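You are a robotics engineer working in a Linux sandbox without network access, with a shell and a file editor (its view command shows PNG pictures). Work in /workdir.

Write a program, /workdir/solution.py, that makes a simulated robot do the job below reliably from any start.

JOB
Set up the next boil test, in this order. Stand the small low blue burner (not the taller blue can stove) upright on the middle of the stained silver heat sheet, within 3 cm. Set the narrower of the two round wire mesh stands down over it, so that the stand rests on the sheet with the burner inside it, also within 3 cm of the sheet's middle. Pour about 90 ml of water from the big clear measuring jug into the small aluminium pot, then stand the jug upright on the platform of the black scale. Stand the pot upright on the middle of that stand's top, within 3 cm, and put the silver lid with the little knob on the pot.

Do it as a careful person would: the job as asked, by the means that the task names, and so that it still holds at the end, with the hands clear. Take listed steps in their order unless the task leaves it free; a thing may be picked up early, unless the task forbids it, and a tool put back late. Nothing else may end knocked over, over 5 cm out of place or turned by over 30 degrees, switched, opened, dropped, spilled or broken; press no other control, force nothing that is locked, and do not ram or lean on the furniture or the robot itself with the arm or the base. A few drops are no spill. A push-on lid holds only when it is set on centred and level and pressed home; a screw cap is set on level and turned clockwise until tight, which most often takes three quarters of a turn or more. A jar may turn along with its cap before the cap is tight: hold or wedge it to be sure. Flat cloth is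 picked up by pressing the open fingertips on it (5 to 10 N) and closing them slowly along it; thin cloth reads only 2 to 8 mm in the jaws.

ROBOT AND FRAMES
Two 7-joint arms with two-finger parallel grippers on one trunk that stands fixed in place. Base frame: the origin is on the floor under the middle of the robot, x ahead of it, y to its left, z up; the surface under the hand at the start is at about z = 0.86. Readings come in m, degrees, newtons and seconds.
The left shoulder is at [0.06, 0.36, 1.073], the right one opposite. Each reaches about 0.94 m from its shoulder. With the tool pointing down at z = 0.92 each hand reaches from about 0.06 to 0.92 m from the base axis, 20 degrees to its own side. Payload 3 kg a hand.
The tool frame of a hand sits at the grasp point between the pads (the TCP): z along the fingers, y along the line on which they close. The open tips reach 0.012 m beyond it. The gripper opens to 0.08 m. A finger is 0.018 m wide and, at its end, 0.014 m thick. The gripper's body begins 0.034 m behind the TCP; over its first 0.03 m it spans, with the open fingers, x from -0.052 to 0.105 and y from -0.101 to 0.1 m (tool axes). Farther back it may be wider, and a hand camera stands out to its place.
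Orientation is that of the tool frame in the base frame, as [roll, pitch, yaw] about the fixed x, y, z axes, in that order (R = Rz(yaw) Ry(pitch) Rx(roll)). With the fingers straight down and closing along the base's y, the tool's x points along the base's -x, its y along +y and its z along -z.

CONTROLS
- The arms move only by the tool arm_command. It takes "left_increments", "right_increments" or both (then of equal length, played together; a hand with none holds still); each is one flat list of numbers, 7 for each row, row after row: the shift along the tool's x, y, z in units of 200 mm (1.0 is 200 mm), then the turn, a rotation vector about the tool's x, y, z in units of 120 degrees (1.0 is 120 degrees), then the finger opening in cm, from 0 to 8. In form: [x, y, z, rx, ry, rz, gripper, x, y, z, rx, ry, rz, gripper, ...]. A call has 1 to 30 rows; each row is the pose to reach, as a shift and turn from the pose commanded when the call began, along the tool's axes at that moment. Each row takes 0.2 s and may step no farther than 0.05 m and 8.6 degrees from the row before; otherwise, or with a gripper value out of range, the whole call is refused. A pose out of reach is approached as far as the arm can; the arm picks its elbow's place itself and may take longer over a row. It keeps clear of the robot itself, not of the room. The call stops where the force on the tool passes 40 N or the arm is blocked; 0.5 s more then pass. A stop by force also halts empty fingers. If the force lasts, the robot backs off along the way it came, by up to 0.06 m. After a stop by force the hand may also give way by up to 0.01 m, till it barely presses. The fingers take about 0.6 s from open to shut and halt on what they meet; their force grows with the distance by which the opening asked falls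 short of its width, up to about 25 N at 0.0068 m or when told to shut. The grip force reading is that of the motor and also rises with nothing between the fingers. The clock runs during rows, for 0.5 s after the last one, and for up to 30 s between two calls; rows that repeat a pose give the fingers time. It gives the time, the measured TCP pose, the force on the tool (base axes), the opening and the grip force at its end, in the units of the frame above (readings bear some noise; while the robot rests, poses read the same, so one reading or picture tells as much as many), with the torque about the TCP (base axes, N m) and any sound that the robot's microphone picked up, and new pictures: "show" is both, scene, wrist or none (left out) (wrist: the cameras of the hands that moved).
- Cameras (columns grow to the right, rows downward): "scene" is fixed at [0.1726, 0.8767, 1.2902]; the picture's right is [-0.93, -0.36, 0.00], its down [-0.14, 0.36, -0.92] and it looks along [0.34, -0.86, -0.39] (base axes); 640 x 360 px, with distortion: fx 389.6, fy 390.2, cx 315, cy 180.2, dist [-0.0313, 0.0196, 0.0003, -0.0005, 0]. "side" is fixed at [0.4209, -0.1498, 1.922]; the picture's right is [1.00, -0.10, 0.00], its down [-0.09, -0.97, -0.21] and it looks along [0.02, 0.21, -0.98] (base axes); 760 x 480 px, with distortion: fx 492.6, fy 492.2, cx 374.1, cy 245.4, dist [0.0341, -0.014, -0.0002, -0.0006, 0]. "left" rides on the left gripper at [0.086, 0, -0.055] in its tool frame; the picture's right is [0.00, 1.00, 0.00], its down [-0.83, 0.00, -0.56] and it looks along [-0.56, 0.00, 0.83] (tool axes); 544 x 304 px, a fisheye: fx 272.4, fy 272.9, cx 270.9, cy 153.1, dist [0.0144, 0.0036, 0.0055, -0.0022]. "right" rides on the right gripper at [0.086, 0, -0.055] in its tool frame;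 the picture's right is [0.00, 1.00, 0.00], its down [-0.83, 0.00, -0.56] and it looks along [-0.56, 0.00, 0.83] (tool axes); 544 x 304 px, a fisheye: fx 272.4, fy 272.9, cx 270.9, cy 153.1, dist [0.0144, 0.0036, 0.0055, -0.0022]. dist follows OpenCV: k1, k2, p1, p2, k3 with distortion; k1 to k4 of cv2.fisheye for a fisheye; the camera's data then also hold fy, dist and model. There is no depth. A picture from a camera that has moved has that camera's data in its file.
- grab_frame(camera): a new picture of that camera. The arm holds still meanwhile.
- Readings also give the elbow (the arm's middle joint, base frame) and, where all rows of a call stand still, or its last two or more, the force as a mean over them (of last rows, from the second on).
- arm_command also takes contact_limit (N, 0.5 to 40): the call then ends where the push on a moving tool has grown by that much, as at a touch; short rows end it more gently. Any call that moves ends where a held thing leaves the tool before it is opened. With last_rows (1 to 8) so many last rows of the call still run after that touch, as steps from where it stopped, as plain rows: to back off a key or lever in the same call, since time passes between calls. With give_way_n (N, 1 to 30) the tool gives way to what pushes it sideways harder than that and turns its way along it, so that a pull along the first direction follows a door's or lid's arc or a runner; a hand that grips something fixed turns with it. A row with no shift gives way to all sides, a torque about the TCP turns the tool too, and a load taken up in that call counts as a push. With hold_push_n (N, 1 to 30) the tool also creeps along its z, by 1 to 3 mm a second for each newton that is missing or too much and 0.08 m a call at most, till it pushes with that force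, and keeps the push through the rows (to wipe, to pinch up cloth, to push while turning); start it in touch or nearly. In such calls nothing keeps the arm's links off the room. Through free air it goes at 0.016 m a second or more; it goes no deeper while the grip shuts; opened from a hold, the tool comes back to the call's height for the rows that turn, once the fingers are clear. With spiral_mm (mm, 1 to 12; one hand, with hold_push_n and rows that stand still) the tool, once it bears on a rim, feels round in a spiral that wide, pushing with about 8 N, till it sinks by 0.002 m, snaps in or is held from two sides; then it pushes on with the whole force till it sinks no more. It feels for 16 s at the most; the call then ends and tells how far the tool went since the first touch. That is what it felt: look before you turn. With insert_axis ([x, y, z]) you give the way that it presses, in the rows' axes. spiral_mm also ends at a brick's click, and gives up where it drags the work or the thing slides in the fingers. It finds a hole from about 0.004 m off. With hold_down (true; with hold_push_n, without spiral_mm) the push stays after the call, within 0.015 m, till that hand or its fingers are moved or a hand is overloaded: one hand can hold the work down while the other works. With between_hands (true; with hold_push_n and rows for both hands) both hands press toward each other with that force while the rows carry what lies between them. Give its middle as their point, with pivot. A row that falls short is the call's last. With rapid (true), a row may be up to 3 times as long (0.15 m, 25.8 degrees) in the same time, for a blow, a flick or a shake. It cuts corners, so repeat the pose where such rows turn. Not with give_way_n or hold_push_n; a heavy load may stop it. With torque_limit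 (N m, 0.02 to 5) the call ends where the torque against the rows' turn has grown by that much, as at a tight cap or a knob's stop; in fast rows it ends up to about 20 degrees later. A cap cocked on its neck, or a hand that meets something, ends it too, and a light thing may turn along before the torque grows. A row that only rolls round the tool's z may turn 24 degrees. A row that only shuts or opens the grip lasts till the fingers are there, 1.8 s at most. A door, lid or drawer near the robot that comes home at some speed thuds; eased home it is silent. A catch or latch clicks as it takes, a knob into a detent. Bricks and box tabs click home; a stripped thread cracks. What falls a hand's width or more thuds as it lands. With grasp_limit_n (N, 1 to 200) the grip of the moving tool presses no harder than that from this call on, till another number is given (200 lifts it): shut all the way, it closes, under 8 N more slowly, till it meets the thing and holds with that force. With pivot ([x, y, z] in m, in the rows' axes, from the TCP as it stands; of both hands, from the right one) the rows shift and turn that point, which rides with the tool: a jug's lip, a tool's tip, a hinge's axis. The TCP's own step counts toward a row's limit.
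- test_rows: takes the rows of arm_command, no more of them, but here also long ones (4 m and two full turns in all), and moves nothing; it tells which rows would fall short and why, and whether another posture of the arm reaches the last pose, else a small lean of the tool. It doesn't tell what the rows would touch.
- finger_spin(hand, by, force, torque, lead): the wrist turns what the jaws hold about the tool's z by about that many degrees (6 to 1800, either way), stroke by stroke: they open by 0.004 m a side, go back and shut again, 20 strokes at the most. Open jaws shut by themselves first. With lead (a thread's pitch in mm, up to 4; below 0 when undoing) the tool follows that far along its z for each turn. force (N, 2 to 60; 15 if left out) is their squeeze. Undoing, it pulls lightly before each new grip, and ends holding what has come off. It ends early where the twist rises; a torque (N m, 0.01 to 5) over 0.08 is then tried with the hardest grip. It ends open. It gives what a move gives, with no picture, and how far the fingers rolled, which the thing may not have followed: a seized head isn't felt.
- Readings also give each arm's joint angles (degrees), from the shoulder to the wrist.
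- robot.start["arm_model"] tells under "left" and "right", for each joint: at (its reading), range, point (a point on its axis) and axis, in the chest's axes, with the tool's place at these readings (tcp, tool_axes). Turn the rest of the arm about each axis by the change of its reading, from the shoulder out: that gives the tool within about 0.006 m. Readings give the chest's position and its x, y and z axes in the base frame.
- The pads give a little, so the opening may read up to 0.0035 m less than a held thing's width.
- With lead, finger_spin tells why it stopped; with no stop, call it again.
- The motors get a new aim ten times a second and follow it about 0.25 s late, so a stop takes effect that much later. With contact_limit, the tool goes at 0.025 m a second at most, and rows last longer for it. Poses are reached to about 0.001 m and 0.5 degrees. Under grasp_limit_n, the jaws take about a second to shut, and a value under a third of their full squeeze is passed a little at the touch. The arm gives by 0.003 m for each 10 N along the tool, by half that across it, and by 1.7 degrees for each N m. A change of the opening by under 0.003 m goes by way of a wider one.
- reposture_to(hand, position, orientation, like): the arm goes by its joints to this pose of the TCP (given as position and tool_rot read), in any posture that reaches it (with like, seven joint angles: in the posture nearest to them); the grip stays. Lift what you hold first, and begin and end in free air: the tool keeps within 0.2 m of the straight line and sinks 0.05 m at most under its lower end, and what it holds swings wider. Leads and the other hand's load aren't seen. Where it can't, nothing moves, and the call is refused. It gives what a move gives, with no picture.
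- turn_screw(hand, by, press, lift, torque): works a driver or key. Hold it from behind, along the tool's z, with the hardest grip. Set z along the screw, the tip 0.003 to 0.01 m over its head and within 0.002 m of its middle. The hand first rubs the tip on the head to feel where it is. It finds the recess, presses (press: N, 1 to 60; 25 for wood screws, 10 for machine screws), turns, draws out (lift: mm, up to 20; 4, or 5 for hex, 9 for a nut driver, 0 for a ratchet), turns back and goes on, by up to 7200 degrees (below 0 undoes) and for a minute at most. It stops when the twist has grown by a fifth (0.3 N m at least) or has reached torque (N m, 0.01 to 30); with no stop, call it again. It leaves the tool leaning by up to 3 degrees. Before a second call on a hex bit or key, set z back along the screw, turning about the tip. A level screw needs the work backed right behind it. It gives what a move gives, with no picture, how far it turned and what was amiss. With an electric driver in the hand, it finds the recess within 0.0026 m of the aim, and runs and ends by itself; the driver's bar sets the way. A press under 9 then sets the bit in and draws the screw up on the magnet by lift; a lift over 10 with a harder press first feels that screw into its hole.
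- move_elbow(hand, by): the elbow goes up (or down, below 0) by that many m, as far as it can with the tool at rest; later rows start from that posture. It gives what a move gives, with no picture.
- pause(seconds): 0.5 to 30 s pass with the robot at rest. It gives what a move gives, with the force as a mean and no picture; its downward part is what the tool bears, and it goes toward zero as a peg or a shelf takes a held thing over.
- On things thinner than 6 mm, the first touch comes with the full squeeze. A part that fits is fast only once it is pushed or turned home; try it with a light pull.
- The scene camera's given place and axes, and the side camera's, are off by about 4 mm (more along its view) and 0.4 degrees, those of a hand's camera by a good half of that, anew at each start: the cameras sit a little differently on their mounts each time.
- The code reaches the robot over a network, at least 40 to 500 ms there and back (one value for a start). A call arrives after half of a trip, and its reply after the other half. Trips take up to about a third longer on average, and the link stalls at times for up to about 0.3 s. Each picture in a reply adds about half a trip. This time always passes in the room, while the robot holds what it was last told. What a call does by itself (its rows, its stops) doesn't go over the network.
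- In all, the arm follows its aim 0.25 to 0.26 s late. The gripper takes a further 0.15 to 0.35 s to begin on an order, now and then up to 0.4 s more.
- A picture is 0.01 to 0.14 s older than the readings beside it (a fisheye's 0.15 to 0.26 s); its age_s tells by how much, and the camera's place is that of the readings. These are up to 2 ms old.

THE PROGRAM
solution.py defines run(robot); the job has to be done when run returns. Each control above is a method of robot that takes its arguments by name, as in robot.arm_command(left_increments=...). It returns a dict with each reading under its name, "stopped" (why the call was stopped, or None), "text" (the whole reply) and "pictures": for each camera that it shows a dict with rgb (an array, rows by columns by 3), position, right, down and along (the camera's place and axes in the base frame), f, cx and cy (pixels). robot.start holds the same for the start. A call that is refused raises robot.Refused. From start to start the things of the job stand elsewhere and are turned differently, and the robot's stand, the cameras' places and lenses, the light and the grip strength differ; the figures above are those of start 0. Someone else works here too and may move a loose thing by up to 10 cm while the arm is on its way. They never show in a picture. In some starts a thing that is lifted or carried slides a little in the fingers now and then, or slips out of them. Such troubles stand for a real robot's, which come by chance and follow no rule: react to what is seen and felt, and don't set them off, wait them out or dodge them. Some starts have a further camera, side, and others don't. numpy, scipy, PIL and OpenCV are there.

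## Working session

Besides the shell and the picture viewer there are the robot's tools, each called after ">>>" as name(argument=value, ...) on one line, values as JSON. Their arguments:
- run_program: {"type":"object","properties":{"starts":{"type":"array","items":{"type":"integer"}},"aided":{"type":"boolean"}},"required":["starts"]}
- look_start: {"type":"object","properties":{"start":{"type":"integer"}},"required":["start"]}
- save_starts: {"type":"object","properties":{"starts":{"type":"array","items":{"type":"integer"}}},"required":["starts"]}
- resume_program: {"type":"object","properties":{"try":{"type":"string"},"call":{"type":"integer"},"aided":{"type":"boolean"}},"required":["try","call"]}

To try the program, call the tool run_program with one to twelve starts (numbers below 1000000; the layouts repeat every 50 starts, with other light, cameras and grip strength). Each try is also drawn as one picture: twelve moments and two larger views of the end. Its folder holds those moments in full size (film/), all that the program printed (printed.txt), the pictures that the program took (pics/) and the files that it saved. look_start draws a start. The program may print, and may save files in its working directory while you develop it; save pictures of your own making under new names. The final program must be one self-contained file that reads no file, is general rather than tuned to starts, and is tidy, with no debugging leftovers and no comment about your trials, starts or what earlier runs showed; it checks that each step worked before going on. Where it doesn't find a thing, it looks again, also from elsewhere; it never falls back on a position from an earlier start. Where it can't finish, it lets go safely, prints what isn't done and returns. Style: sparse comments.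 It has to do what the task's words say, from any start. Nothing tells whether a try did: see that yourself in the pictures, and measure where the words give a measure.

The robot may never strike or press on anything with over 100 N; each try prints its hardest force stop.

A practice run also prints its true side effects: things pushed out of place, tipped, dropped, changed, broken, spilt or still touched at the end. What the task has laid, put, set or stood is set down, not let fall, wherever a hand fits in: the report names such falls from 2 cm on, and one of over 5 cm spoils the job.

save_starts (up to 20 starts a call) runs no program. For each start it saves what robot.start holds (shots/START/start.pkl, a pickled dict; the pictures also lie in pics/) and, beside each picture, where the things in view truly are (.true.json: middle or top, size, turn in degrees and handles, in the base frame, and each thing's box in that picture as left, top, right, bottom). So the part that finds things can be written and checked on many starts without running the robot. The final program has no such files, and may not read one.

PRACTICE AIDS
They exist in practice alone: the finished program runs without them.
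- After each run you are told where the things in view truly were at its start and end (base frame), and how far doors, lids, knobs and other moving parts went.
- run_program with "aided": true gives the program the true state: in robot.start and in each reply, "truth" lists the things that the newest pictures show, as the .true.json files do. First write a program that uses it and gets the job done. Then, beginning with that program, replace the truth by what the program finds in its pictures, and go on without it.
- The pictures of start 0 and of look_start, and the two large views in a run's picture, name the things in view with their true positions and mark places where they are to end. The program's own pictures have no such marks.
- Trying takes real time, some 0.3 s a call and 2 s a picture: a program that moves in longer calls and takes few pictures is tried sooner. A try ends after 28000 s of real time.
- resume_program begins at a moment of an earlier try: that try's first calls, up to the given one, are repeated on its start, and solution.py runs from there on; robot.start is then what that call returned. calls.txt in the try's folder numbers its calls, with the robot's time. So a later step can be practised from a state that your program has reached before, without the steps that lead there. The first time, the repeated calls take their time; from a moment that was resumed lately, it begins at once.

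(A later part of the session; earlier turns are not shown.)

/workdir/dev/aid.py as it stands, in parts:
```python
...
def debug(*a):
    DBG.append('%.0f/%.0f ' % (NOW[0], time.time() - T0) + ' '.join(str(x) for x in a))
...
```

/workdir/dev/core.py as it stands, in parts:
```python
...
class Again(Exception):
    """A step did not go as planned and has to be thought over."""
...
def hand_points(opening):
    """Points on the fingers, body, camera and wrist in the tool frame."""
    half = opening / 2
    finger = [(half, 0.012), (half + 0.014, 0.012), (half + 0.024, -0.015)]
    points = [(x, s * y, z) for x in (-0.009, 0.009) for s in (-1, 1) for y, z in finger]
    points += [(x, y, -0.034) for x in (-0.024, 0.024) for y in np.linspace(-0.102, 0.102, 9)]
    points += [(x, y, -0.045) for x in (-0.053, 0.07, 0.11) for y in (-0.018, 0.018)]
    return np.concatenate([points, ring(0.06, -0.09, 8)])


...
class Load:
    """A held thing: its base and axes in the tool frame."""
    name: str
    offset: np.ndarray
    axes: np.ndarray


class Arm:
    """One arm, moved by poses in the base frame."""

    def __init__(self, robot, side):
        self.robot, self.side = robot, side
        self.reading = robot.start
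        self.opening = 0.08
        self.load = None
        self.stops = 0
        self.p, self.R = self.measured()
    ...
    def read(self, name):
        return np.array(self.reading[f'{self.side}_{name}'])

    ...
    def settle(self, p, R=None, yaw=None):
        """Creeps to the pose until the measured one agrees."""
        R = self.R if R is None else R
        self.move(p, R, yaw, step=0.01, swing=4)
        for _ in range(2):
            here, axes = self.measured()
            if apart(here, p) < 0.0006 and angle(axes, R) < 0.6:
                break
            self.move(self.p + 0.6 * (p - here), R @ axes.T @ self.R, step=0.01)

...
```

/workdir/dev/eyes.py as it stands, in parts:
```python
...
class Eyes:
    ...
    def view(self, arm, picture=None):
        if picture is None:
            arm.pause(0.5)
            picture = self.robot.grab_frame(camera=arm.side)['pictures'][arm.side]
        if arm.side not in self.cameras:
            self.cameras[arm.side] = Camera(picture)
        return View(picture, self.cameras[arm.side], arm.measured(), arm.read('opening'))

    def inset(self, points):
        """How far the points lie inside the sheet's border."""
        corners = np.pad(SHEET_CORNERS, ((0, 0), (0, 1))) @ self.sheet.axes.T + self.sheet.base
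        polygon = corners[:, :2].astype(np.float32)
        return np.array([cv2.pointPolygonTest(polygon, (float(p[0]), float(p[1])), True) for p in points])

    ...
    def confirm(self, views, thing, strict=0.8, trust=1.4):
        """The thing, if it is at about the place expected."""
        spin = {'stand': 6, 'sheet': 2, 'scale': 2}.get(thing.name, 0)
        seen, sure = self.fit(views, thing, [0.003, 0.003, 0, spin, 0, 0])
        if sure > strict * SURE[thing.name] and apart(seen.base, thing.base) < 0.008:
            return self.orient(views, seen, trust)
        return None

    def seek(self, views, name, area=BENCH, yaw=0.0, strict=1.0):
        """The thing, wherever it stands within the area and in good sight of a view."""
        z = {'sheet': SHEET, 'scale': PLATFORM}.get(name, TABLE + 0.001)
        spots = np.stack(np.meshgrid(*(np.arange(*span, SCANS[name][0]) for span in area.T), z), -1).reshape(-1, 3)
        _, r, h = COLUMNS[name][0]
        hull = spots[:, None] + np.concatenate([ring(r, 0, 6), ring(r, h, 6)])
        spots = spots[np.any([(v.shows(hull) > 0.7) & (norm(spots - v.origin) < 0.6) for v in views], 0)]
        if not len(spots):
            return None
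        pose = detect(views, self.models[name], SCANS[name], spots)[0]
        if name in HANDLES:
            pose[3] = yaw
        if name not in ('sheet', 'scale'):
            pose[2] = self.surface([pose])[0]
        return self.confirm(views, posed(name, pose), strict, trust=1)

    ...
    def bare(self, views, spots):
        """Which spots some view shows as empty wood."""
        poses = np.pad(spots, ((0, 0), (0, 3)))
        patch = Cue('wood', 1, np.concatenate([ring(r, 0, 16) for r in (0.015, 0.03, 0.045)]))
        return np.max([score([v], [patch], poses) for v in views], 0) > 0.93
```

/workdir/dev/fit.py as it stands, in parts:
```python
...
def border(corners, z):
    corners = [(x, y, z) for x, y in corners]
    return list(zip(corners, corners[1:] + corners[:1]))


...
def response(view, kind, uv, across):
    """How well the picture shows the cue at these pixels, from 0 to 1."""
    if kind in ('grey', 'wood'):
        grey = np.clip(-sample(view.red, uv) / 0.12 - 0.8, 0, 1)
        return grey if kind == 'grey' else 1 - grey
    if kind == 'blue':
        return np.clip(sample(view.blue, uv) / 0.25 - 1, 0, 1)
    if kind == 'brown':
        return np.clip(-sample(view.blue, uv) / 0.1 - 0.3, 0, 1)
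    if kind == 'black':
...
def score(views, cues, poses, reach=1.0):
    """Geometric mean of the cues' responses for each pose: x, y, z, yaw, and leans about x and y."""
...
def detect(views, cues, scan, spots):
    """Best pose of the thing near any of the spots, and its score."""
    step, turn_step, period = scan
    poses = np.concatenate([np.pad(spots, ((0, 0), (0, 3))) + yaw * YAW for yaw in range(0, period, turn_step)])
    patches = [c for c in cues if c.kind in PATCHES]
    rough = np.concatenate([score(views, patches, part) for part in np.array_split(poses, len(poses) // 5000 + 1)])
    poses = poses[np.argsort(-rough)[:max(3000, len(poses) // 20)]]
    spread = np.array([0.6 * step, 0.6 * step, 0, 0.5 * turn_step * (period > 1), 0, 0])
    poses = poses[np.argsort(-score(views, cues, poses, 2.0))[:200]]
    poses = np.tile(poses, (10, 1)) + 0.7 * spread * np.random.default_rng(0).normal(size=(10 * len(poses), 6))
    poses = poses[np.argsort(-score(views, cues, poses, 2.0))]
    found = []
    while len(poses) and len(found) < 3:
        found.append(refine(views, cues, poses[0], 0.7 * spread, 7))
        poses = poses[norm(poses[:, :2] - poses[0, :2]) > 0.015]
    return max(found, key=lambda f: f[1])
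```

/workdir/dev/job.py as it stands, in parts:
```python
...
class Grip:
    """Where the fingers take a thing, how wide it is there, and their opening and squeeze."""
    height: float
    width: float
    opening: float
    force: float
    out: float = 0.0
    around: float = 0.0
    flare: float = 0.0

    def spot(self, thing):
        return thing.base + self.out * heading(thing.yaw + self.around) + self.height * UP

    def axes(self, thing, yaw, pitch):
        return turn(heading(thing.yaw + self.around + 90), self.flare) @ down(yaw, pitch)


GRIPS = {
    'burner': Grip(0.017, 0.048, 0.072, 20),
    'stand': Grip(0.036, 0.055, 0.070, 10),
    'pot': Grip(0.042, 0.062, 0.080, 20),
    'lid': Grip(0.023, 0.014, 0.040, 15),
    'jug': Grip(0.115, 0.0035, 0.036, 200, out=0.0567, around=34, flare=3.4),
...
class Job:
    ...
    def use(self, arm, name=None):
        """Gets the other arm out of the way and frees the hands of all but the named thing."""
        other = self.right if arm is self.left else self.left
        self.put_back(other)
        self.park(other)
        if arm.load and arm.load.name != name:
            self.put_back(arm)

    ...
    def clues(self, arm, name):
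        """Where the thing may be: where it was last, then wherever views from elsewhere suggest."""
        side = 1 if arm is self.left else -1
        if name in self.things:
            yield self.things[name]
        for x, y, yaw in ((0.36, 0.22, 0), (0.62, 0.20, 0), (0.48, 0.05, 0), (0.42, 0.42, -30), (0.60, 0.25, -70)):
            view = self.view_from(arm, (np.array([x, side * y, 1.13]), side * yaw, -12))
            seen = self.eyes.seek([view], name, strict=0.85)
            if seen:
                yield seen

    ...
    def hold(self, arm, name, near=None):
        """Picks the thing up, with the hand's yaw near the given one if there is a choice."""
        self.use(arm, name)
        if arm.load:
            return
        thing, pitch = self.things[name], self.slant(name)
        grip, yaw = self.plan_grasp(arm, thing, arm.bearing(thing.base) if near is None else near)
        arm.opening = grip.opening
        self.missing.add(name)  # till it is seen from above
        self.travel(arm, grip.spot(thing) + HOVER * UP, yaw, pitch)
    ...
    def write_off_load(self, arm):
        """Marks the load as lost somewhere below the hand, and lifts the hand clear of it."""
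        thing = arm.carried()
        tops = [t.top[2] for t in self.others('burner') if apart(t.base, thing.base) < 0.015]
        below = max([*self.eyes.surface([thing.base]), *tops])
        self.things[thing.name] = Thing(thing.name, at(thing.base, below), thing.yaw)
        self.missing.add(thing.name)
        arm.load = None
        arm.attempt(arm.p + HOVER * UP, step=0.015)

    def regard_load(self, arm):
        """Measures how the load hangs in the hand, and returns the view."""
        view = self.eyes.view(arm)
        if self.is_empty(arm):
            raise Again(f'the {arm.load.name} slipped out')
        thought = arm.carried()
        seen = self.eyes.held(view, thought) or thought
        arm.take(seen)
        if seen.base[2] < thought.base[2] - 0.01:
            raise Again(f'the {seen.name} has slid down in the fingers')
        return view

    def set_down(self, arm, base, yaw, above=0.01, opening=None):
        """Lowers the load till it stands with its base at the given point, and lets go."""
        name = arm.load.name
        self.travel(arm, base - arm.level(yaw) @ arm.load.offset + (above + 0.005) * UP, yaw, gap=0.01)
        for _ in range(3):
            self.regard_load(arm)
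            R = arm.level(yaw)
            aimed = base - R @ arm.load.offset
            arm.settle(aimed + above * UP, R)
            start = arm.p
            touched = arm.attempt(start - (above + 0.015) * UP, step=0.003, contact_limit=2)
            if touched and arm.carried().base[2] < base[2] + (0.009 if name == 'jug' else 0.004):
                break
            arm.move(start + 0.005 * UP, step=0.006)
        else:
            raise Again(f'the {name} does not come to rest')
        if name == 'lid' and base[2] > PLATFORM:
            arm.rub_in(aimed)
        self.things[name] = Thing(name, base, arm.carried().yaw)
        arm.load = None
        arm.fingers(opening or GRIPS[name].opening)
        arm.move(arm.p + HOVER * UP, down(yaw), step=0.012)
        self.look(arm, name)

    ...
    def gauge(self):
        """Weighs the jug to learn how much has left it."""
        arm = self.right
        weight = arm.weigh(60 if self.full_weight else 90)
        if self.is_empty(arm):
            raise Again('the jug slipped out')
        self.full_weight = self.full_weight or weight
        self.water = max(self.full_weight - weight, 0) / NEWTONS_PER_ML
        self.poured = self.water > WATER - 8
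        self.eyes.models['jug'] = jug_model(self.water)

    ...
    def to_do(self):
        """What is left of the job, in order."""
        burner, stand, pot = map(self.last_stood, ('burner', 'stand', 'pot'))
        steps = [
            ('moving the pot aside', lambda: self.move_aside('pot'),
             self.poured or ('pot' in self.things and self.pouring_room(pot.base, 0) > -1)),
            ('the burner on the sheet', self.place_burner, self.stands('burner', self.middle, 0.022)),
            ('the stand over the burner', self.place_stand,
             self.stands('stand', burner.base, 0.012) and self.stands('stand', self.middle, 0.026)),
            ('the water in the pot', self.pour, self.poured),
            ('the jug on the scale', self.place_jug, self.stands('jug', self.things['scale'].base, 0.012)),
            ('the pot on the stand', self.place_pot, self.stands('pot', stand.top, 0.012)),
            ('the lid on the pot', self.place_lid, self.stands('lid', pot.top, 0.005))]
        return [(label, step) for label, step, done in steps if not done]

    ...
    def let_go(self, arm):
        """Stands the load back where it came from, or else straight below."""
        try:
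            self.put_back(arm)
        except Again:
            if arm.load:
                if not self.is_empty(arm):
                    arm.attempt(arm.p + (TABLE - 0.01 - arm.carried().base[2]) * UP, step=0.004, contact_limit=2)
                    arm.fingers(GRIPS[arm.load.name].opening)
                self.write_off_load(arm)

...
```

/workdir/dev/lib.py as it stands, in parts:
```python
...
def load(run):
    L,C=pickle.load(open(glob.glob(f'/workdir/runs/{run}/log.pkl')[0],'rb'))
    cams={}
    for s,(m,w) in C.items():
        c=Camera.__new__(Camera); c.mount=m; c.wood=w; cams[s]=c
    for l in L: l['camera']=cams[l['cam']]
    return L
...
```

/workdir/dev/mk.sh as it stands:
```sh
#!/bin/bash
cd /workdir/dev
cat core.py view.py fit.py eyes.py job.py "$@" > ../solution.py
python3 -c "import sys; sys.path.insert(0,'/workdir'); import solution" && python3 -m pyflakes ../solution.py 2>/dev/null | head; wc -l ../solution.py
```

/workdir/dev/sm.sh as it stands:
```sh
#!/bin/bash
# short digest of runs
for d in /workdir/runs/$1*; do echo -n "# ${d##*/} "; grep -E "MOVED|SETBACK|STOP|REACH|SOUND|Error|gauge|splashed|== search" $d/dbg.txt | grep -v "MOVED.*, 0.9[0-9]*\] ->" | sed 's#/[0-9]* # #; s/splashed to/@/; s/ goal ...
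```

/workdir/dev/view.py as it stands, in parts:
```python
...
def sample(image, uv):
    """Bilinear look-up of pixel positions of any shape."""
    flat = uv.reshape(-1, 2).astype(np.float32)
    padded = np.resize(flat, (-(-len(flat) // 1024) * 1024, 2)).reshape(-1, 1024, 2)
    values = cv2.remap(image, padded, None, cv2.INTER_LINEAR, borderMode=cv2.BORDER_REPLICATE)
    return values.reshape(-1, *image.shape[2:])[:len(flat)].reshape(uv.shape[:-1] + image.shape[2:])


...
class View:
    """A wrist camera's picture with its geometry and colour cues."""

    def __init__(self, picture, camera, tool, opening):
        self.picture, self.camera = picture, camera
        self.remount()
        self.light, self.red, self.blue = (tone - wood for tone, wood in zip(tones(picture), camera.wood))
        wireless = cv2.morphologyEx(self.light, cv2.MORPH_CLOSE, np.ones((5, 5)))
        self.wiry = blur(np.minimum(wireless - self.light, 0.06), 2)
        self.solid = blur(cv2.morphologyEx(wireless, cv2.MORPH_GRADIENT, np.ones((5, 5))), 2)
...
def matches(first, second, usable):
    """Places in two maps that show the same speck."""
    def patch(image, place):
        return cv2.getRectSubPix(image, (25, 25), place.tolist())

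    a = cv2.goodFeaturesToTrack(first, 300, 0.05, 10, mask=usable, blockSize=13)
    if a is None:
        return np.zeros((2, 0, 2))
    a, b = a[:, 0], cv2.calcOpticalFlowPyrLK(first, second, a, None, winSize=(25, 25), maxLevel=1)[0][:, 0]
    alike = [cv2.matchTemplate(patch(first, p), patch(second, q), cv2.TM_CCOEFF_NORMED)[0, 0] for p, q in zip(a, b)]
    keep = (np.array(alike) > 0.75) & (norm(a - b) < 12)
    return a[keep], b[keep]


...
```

```bash
cd /workdir/dev; cat > e10.py <<'E'
import re
drop={'core.py':['A held thing: its base and axes in the tool frame.'][:0]+['One arm, moved by poses in the base frame.','Creeps to the pose until the measured one agrees.','Points on the fingers, body, camera and wrist in the tool frame.'][:2],
'view.py':['Bilinear look-up of pixel positions of any shape.',"A wrist camera's picture with its geometry and colour cues.",'Places in two maps that show the same speck.'],
'fit.py':['How well the picture shows the cue at these pixels, from 0 to 1.','Best pose of the thing near any of the spots, and its score.'],
'eyes.py':["How far the points lie inside the sheet's border.",'The thing, if it is at about the place expected.','The thing, wherever it stands within the area and in good sight of a view.','Which spots some view shows as empty wood.'],
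'job.py':['Where the fingers take a thing, how wide it is there, and their opening and squeeze.','Gets the other arm out of the way and frees the hands of all but the named thing.',"Picks the thing up, with the hand's yaw near the given one if there is a choice.",'Measures how the load hangs in the hand, and returns the view.','Lowers the load till it stands with its base at the given point, and lets go.','Weighs the jug to learn how much has left it.','What is left of the job, in order.','Stands the load back where it came from, or else straight below.','Where the thing may be: where it was last, then wherever views from elsewhere suggest.','Marks the load as lost somewhere below the hand, and lifts the hand clear of it.']}
for f,ds in drop.items():
    s=open(f).read()
    for d in ds:
        s,n=re.subn(r' *"""'+re.escape(d)+r'"""\n(\n(?=    def ))?','',s); assert n==1,(f,d)
    open(f,'w').write(s)
E
python3 e10.py
cat > fault4.py <<'E'


_gauge, _pour, FAULT = Job.gauge, Job.pour, dict(n=0, armed=False)
def gauge(self):
    _gauge(self); FAULT['n'] += 1
    if FAULT['n'] == 2:
        FAULT['armed'] = True
        raise Again('injected slide')
def pour(self):
    keep = GRIPS['jug'].height
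    if FAULT['armed']:
        FAULT['armed'] = False
        GRIPS['jug'].height = keep - 0.02
        _back = Job.put_back
        def back(j, arm):
            GRIPS['jug'].height = keep; Job.put_back = _back; debug('INJECTED put_back'); _back(j, arm)
        Job.put_back = back
    _pour(self)
Job.gauge, Job.pour = gauge, pour
E
./mk.sh aid.py fault4.py; sed -n '/^class Arm/,/def read/p;' core.py; sed -n '/^class View/,/remount/p' view.py
```

```text
1358 ../solution.py
class Arm:
    def __init__(self, robot, side):
        self.robot, self.side = robot, side
        self.reading = robot.start
        self.opening = 0.08
        self.load = None
        self.stops = 0
        self.p, self.R = self.measured()
        self.yaw = self.reachable_yaw(azimuth(-self.R[:, 0]), self.p)

    def read(self, name):
class View:
    def __init__(self, picture, camera, tool, opening):
        self.picture, self.camera = picture, camera
        self.remount()
```

>>> run_program(starts=[109,110,111], aided=true)

```text
start 109: the program ran to its end; ended at 986 s after 259 calls; force stops 0; side effects: none; picture: runs/035_start109/film.png
truly, at the start (base frame, m): small blue burner middle [0.433, 0.055, 0.871], turned 69.0 degrees; aluminium heat sheet middle [0.644, 0.129, 0.861], turned -90.0 degrees; small mesh pot stand middle [0.689, 0.168, 0.88], turned -62.0 degrees; water jug middle [0.383, -0.137, 0.932], turned -58.0 degrees; aluminium pot middle [0.661, 0.063, 0.891], turned -90.0 degrees; scale platform top [0.462, -0.32, 0.878], turned -90.0 degrees; small mesh pot stand top top [0.689, 0.168, 0.898], turned -90.0 degrees; aluminium pot lid middle [0.452, 0.44, 0.87], turned 64.0 degrees; square mesh trivet middle [0.645, 0.395, 0.861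], turned -82.0 degrees; small measuring cup middle [0.745, 0.405, 0.88], turned -70.0 degrees; green fuel cap middle [0.825, 0.485, 0.984], turned -75.0 degrees; flat brown burner middle [0.765, 0.235, 0.867], turned -30.0 degrees; scale power button middle [0.382, -0.277, 0.876], slid to -0.0 (shut 0.0, open 0.002); black digital scale middle [0.44, -0.32, 0.869], turned -90.0 degrees; white bottle cap middle [0.69, -0.245, 0.867], turned -90.0 degrees; enamel mug middle [0.65, -0.37, 0.9], turned -120.0 degrees
truly, at the end (base frame, m): small blue burner middle [0.636, 0.126, 0.873], turned 68.0 degrees; aluminium heat sheet middle [0.644, 0.129, 0.861], turned -90.0 degrees; small mesh pot stand middle [0.637, 0.129, 0.88], turned -62.0 degrees; water jug middle [0.457, -0.307, 0.95], turned 124.0 degrees; aluminium pot middle [0.641, 0.126, 0.928], turned -90.0 degrees; scale platform top [0.462, -0.32, 0.878], turned -90.0 degrees; small mesh pot stand top top [0.637, 0.129, 0.898], turned -90.0 degrees; aluminium pot lid middle [0.636, 0.126, 0.966], turned 63.0 degrees; scale tare button middle [0.382, -0.363, 0.876], slid to -0.0 (shut 0.0, open 0.002); scale power button middle [0.382, -0.277, 0.876], slid to -0.0 (shut 0.0, open 0.002); black digital scale middle [0.44, -0.32, 0.869], turned -90.0 degrees; teaspoon middle [0.555, -0.4, 0.867], turned -87.0 degrees; lighter trigger middle [0.567, 0.59, 0.881], slid to -0.0 (shut 0.0, open 0.003); sponge middle [0.59, -0.565, 0.876]; enamel mug middle [0.65, -0.37, 0.9], turned -120.0 degrees; green long lighter middle [0.569, 0.563, 0.87], turned -86.0 degrees
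truly, parts that move: scale power button slides from 0 (shut) to 2 (open) mm: -0 at the start, -0 to -0 on the way, -0 at the end; scale tare button slides from 0 (shut) to 2 (open) mm: -0 at the start, -0 to -0 on the way, -0 at the end; lighter trigger slides from 0 (shut) to 3 (open) mm: -0 at the start, -0 to -0 on the way, -0 at the end; kit bin lid turns from 0 (shut) to 110 (open) degrees: -0 at the start, -0 to -0 on the way, -0 at the end; stopwatch start button slides from 0 (shut) to 2 (open) mm: -0 at the start, -0 to -0 on the way, -0 at the end
Trying again: injected slide
The boil test is set up.
Water poured, by weight: 90 ml
986/2807 end water 89.7 setbacks ['injected slide ']

start 110: the program ran to its end; ended at 914 s after 273 calls; force stops 0; side effects: none; picture: runs/035_start110/film.png
truly, at the start (base frame, m): small blue burner middle [0.303, 0.056, 0.871], turned 162.0 degrees; aluminium heat sheet middle [0.644, 0.179, 0.861], turned -90.0 degrees; small mesh pot stand middle [0.689, 0.218, 0.88], turned -62.0 degrees; water jug middle [0.432, -0.1, 0.932], turned -95.0 degrees; aluminium pot middle [0.661, 0.113, 0.891], turned -90.0 degrees; scale platform top [0.462, -0.27, 0.878], turned -90.0 degrees; small mesh pot stand top top [0.689, 0.218, 0.898], turned -90.0 degrees; aluminium pot lid middle [0.45, 0.105, 0.87], turned 148.0 degrees; scale power button middle [0.382, -0.227, 0.876], slid to -0.0 (shut 0.0, open 0.002); black digital scale middle [0.44, -0.27, 0.869], turned -90.0 degrees; white bottle cap middle [0.69, -0.195, 0.867], turned -90.0 degrees; enamel mug middle [0.65, -0.32, 0.9], turned -120.0 degrees; square mesh trivet middle [0.645, 0.445, 0.861], turned -82.0 degrees; thermometer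 probe middle [0.806, 0.072, 0.981], turned -90.0 degrees; scale tare button middle [0.382, -0.313, 0.876], slid to -0.0 (shut 0.0, open 0.002); kit bin lid middle [0.888, -0.075, 1.023], turned to -0.0 degrees (shut 0.0, open 110.0)
truly, at the end (base frame, m): small blue burner middle [0.635, 0.177, 0.873], turned 162.0 degrees; aluminium heat sheet middle [0.644, 0.179, 0.861], turned -90.0 degrees; small mesh pot stand middle [0.633, 0.178, 0.88], turned -63.0 degrees; water jug middle [0.461, -0.257, 0.95], turned 91.0 degrees; aluminium pot middle [0.64, 0.177, 0.928], turned -90.0 degrees; scale platform top [0.462, -0.27, 0.878], turned -90.0 degrees; small mesh pot stand top top [0.633, 0.178, 0.898], turned -91.0 degrees; aluminium pot lid middle [0.635, 0.177, 0.966], turned 148.0 degrees; scale tare button middle [0.382, -0.313, 0.876], slid to -0.0 (shut 0.0, open 0.002); black digital scale middle [0.44, -0.27, 0.869], turned -90.0 degrees; scale power button middle [0.382, -0.227, 0.876], slid to -0.0 (shut 0.0, open 0.002); teaspoon middle [0.555, -0.35, 0.867], turned -87.0 degrees; sponge middle [0.59, -0.515, 0.876]; lighter trigger middle [0.567, 0.64, 0.881], slid to -0.0 (shut 0.0, open 0.003); enamel mug middle [0.65, -0.32, 0.9], turned -120.0 degrees; square mesh trivet middle [0.645, 0.445, 0.861], turned -82.0 degrees
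truly, parts that move: scale power button slides from 0 (shut) to 2 (open) mm: -0 at the start, -0 to -0 on the way, -0 at the end; scale tare button slides from 0 (shut) to 2 (open) mm: -0 at the start, -0 to -0 on the way, -0 at the end; kit bin lid turns from 0 (shut) to 110 (open) degrees: -0 at the start, -0 to -0 on the way, -0 at the end; lighter trigger slides from 0 (shut) to 3 (open) mm: -0 at the start, -0 to -0 on the way, -0 at the end; thermometer power button slides from 0 (shut) to 2 (open) mm: -0 at the start, -0 to -0 on the way, -0 at the end; thermometer unit button slides from 0 (shut) to 2 (open) mm: -0 at the start, -0 to -0 on the way, -0 at the end
Trying again: injected slide
The boil test is set up.
Water poured, by weight: 99 ml
914/2717 end water 98.5 setbacks ['injected slide ']

start 111: the program ran to its end; ended at 959 s after 270 calls; force stops 0; side effects: none; picture: runs/035_start111/film.png
truly, at the start (base frame, m): small blue burner middle [0.465, 0.1, 0.871], turned -113.0 degrees; aluminium heat sheet middle [0.694, 0.229, 0.861], turned -90.0 degrees; small mesh pot stand middle [0.739, 0.268, 0.88], turned -62.0 degrees; water jug middle [0.437, -0.078, 0.932], turned 5.0 degrees; aluminium pot middle [0.711, 0.163, 0.891], turned -90.0 degrees; scale platform top [0.512, -0.22, 0.878], turned -90.0 degrees; small mesh pot stand top top [0.739, 0.268, 0.898], turned -90.0 degrees; aluminium pot lid middle [0.474, 0.255, 0.87], turned -112.0 degrees; scale power button middle [0.432, -0.177, 0.876], slid to -0.0 (shut 0.0, open 0.002); black digital scale middle [0.49, -0.22, 0.869], turned -90.0 degrees; scale tare button middle [0.432, -0.263, 0.876], slid to -0.0 (shut 0.0, open 0.002); enamel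 mug middle [0.7, -0.27, 0.9], turned -120.0 degrees; teaspoon middle [0.605, -0.3, 0.867], turned -87.0 degrees; white bottle cap middle [0.74, -0.145, 0.867], turned -90.0 degrees; square mesh trivet middle [0.695, 0.495, 0.861], turned -82.0 degrees
truly, at the end (base frame, m): small blue burner middle [0.684, 0.229, 0.873], turned -113.0 degrees; aluminium heat sheet middle [0.694, 0.229, 0.861], turned -90.0 degrees; small mesh pot stand middle [0.684, 0.233, 0.88], turned -62.0 degrees; water jug middle [0.512, -0.206, 0.95], turned 86.0 degrees; aluminium pot middle [0.688, 0.229, 0.928], turned -90.0 degrees; scale platform top [0.512, -0.22, 0.878], turned -90.0 degrees; small mesh pot stand top top [0.684, 0.233, 0.898], turned -90.0 degrees; aluminium pot lid middle [0.682, 0.229, 0.966], turned -112.0 degrees; scale tare button middle [0.432, -0.263, 0.876], slid to -0.0 (shut 0.0, open 0.002); black digital scale middle [0.49, -0.22, 0.869], turned -90.0 degrees; scale power button middle [0.432, -0.177, 0.876], slid to -0.0 (shut 0.0, open 0.002); teaspoon middle [0.605, -0.3, 0.867], turned -87.0 degrees; sponge middle [0.64, -0.465, 0.876]
truly, parts that move: scale power button slides from 0 (shut) to 2 (open) mm: -0 at the start, -0 to -0 on the way, -0 at the end; scale tare button slides from 0 (shut) to 2 (open) mm: -0 at the start, -0 to -0 on the way, -0 at the end; kit bin lid turns from 0 (shut) to 110 (open) degrees: -0 at the start, -0 to -0 on the way, -0 at the end; thermometer power button slides from 0 (shut) to 2 (open) mm: -0 at the start, -0 to -0 on the way, -0 at the end
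Trying again: injected slide
The boil test is set up.
Water poured, by weight: 96 ml
958/2820 end water 95.7 setbacks ['injected slide ']
```

```bash
cd /workdir/dev; ./sm.sh 035 110; for d in /workdir/runs/035*; do grep -E "weigh|INJ" $d/dbg.txt | cut -c1-60 | tr '\n' ';'; echo; done; python3 - <<'E'
import pickle,glob
for d in sorted(glob.glob('/workdir/runs/035*')):
    C=pickle.load(open(d+'/calls.pkl','rb'))
    for k,kw,r in C:
        if k=='pause' and kw['seconds']==30: print(round(r['time']),r['right_mean force'],r['right_tool_rot'],end=' | ')
    print()
E
```

```text
# 035_start109 380 0.0;401 @ 62.89;463 49.4;471 SETBACK injected slide ;590 48.9;609 @ 62.84;671 55.6;683 @ 64.47;745 80.5;754 @ 64.89;816 89.7;981    MOVED small mesh pot stand [0.636, 0.126, 0.88] -> [0.637, 0.129, 0.88] -62.0 0; lid err [-0.2  0.   0.5] tilt 2 
# 035_start110 355 0.0;375 @ 62.79;436 45.0;444 SETBACK injected slide ;557 47.1;574 @ 62.91;635 54.7;644 @ 64.61;706 79.2;715 @ 65.37;777 98.5; lid err [ 0.3 -1.1  0.5] tilt 1 
# 035_start111 373 0.0;394 @ 63.13;456 45.2;464 SETBACK injected slide ;578 53.3;596 @ 63.12;658 65.6;669 @ 64.35;731 78.3;741 @ 65.15;803 95.7;954    MOVED small mesh pot stand [0.683, 0.229, 0.88] -> [0.684, 0.233, 0.88] -62.0 0; lid err [1.3 0.6 0.5] tilt 1 
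380/808 weigh 90 4.51;463/1329 weigh 60 4.025;474/1394 INJECTED put_back;590/1701 weigh 60 4.029999999999999;671/1957 weigh 60 3.965;745/2206 weigh 60 3.7199999999999998;816/2431 weigh 60 3.63;
355/809 weigh 90 4.526666666666666;436/1319 weigh 60 4.085;447/1385 INJECTED put_back;557/1688 weigh 60 4.0649999999999995;635/1928 weigh 60 3.99;706/2144 weigh 60 3.75;777/2386 weigh 60 3.5599999999999996;
373/812 weigh 90 4.493333333333333;456/1348 weigh 60 4.05;467/1410 INJECTED put_back;578/1704 weigh 60 3.9699999999999998;658/1977 weigh 60 3.8499999999999996;731/2220 weigh 60 3.725;803/2464 weigh 60 3.5549999999999997;
318 [-0.04, 0.02, -4.46] [176.5, 0.0, -2.3] | 349 [-0.01, 0.05, -4.55] [176.5, 0.0, -2.3] | 380 [0.04, 0.01, -4.52] [176.5, 0.0, -2.3] | 432 [-0.04, 0.01, -4.03] [-124.7, 17.2, 7.2] | 463 [0.03, 0.0, -4.02] [-124.7, 17.2, 7.2] | 559 [-0.04, -0.07, -4.01] [176.6, 0.5, -2.8] | 590 [-0.03, 0.01, -4.05] [176.6, 0.5, -2.8] | 640 [-0.02, -0.02, -3.95] [-124.6, 17.3, 7.4] | 671 [0.04, 0.03, -3.98] [-124.6, 17.3, 7.4] | 714 [0.02, -0.05, -3.73] [-122.8, 17.7, 8.0] | 745 [0.05, -0.03, -3.71] [-122.8, 17.7, 8.0] | 785 [-0.01, -0.01, -3.64] [-122.4, 17.7, 8.1] | 816 [0.05, -0.05, -3.62] [-122.4, 17.7, 8.1] | 
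294 [0.02, -0.02, -4.54] [-175.9, 0.1, -142.4] | 325 [0.07, 0.0, -4.5] [-175.9, 0.1, -142.4] | 355 [0.0, 0.02, -4.54] [-175.9, 0.1, -142.4] | 406 [0.04, -0.03, -4.1] [124.8, 17.0, -152.6] | 436 [-0.03, 0.02, -4.07] [124.8, 17.0, -152.6] | 526 [0.0, 0.05, -4.08] [-176.4, -0.2, -142.2] | 557 [0.04, -0.01, -4.05] [-176.4, -0.2, -142.2] | 604 [-0.02, -0.01, -3.95] [124.4, 16.6, -151.8] | 635 [0.01, -0.02, -4.03] [124.4, 16.6, -151.8] | 675 [-0.01, 0.0, -3.77] [123.0, 16.8, -152.2] | 706 [0.03, 0.03, -3.73] [123.0, 16.8, -152.2] | 746 [-0.02, 0.02, -3.57] [121.9, 16.9, -152.6] | 777 [0.0, 0.02, -3.55] [121.9, 16.9, -152.6] | 
311 [0.0, 0.04, -4.51] [-176.3, 0.3, -147.8] | 342 [0.0, -0.03, -4.49] [-176.3, 0.3, -147.8] | 373 [-0.03, 0.02, -4.48] [-176.3, 0.3, -147.8] | 425 [0.06, 0.03, -4.05] [124.3, 16.4, -157.4] | 456 [-0.03, -0.02, -4.05] [124.3, 16.4, -157.4] | 547 [0.02, 0.02, -3.98] [-176.4, 0.2, -148.2] | 578 [0.01, -0.04, -3.96] [-176.4, 0.2, -148.2] | 627 [-0.02, 0.0, -3.84] [124.4, 16.4, -157.4] | 658 [0.02, 0.04, -3.86] [124.4, 16.4, -157.4] | 700 [0.03, 0.02, -3.73] [122.7, 16.6, -157.8] | 731 [0.0, -0.02, -3.72] [122.7, 16.6, -157.8] | 772 [-0.02, 0.02, -3.55] [122.4, 16.8, -158.0] | 803 [-0.02, 0.0, -3.56] [122.4, 16.8, -158.0] | 
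```

```bash
cd /workdir/dev; ./mk.sh; cd ..; grep -n -i -E "truth|pickle|open\(|debug|start [0-9]|trial|imwrite|import " solution.py; python3 -m pyflakes solution.py; python3 -m pycodestyle --max-line-length=120 solution.py 2>&1 | head; python3 - <<'E'
import ast,re
src=open('/workdir/solution.py').read()
t=ast.parse(src)
names=[n.name for n in ast.walk(t) if isinstance(n,(ast.FunctionDef,ast.ClassDef))]+[x.id for n in t.body if isinstance(n,ast.Assign) for x in n.targets if isinstance(x,ast.Name)]
print('unused:',[n for n in names if len(re.findall(r'\b'+n+r'\b',src))<2])
print(len(src.splitlines()), sum('"""' in l or '#' in l for l in src.splitlines()))
E
cp solution.py dev/old/final_036.py; md5sum solution.py
```

```text
1260 ../solution.py
2:from contextlib import suppress
3:from copy import copy
4:from dataclasses import dataclass, field, replace
6:import cv2
7:import numpy as np
8:from scipy.optimize import least_squares
9:from scipy.spatial.transform import Rotation
python3.13: No module named pycodestyle
unused: []
1260 58
58b6045acdc40de659dece74452fe589  solution.py
python3.13: No module named pyflakes
```

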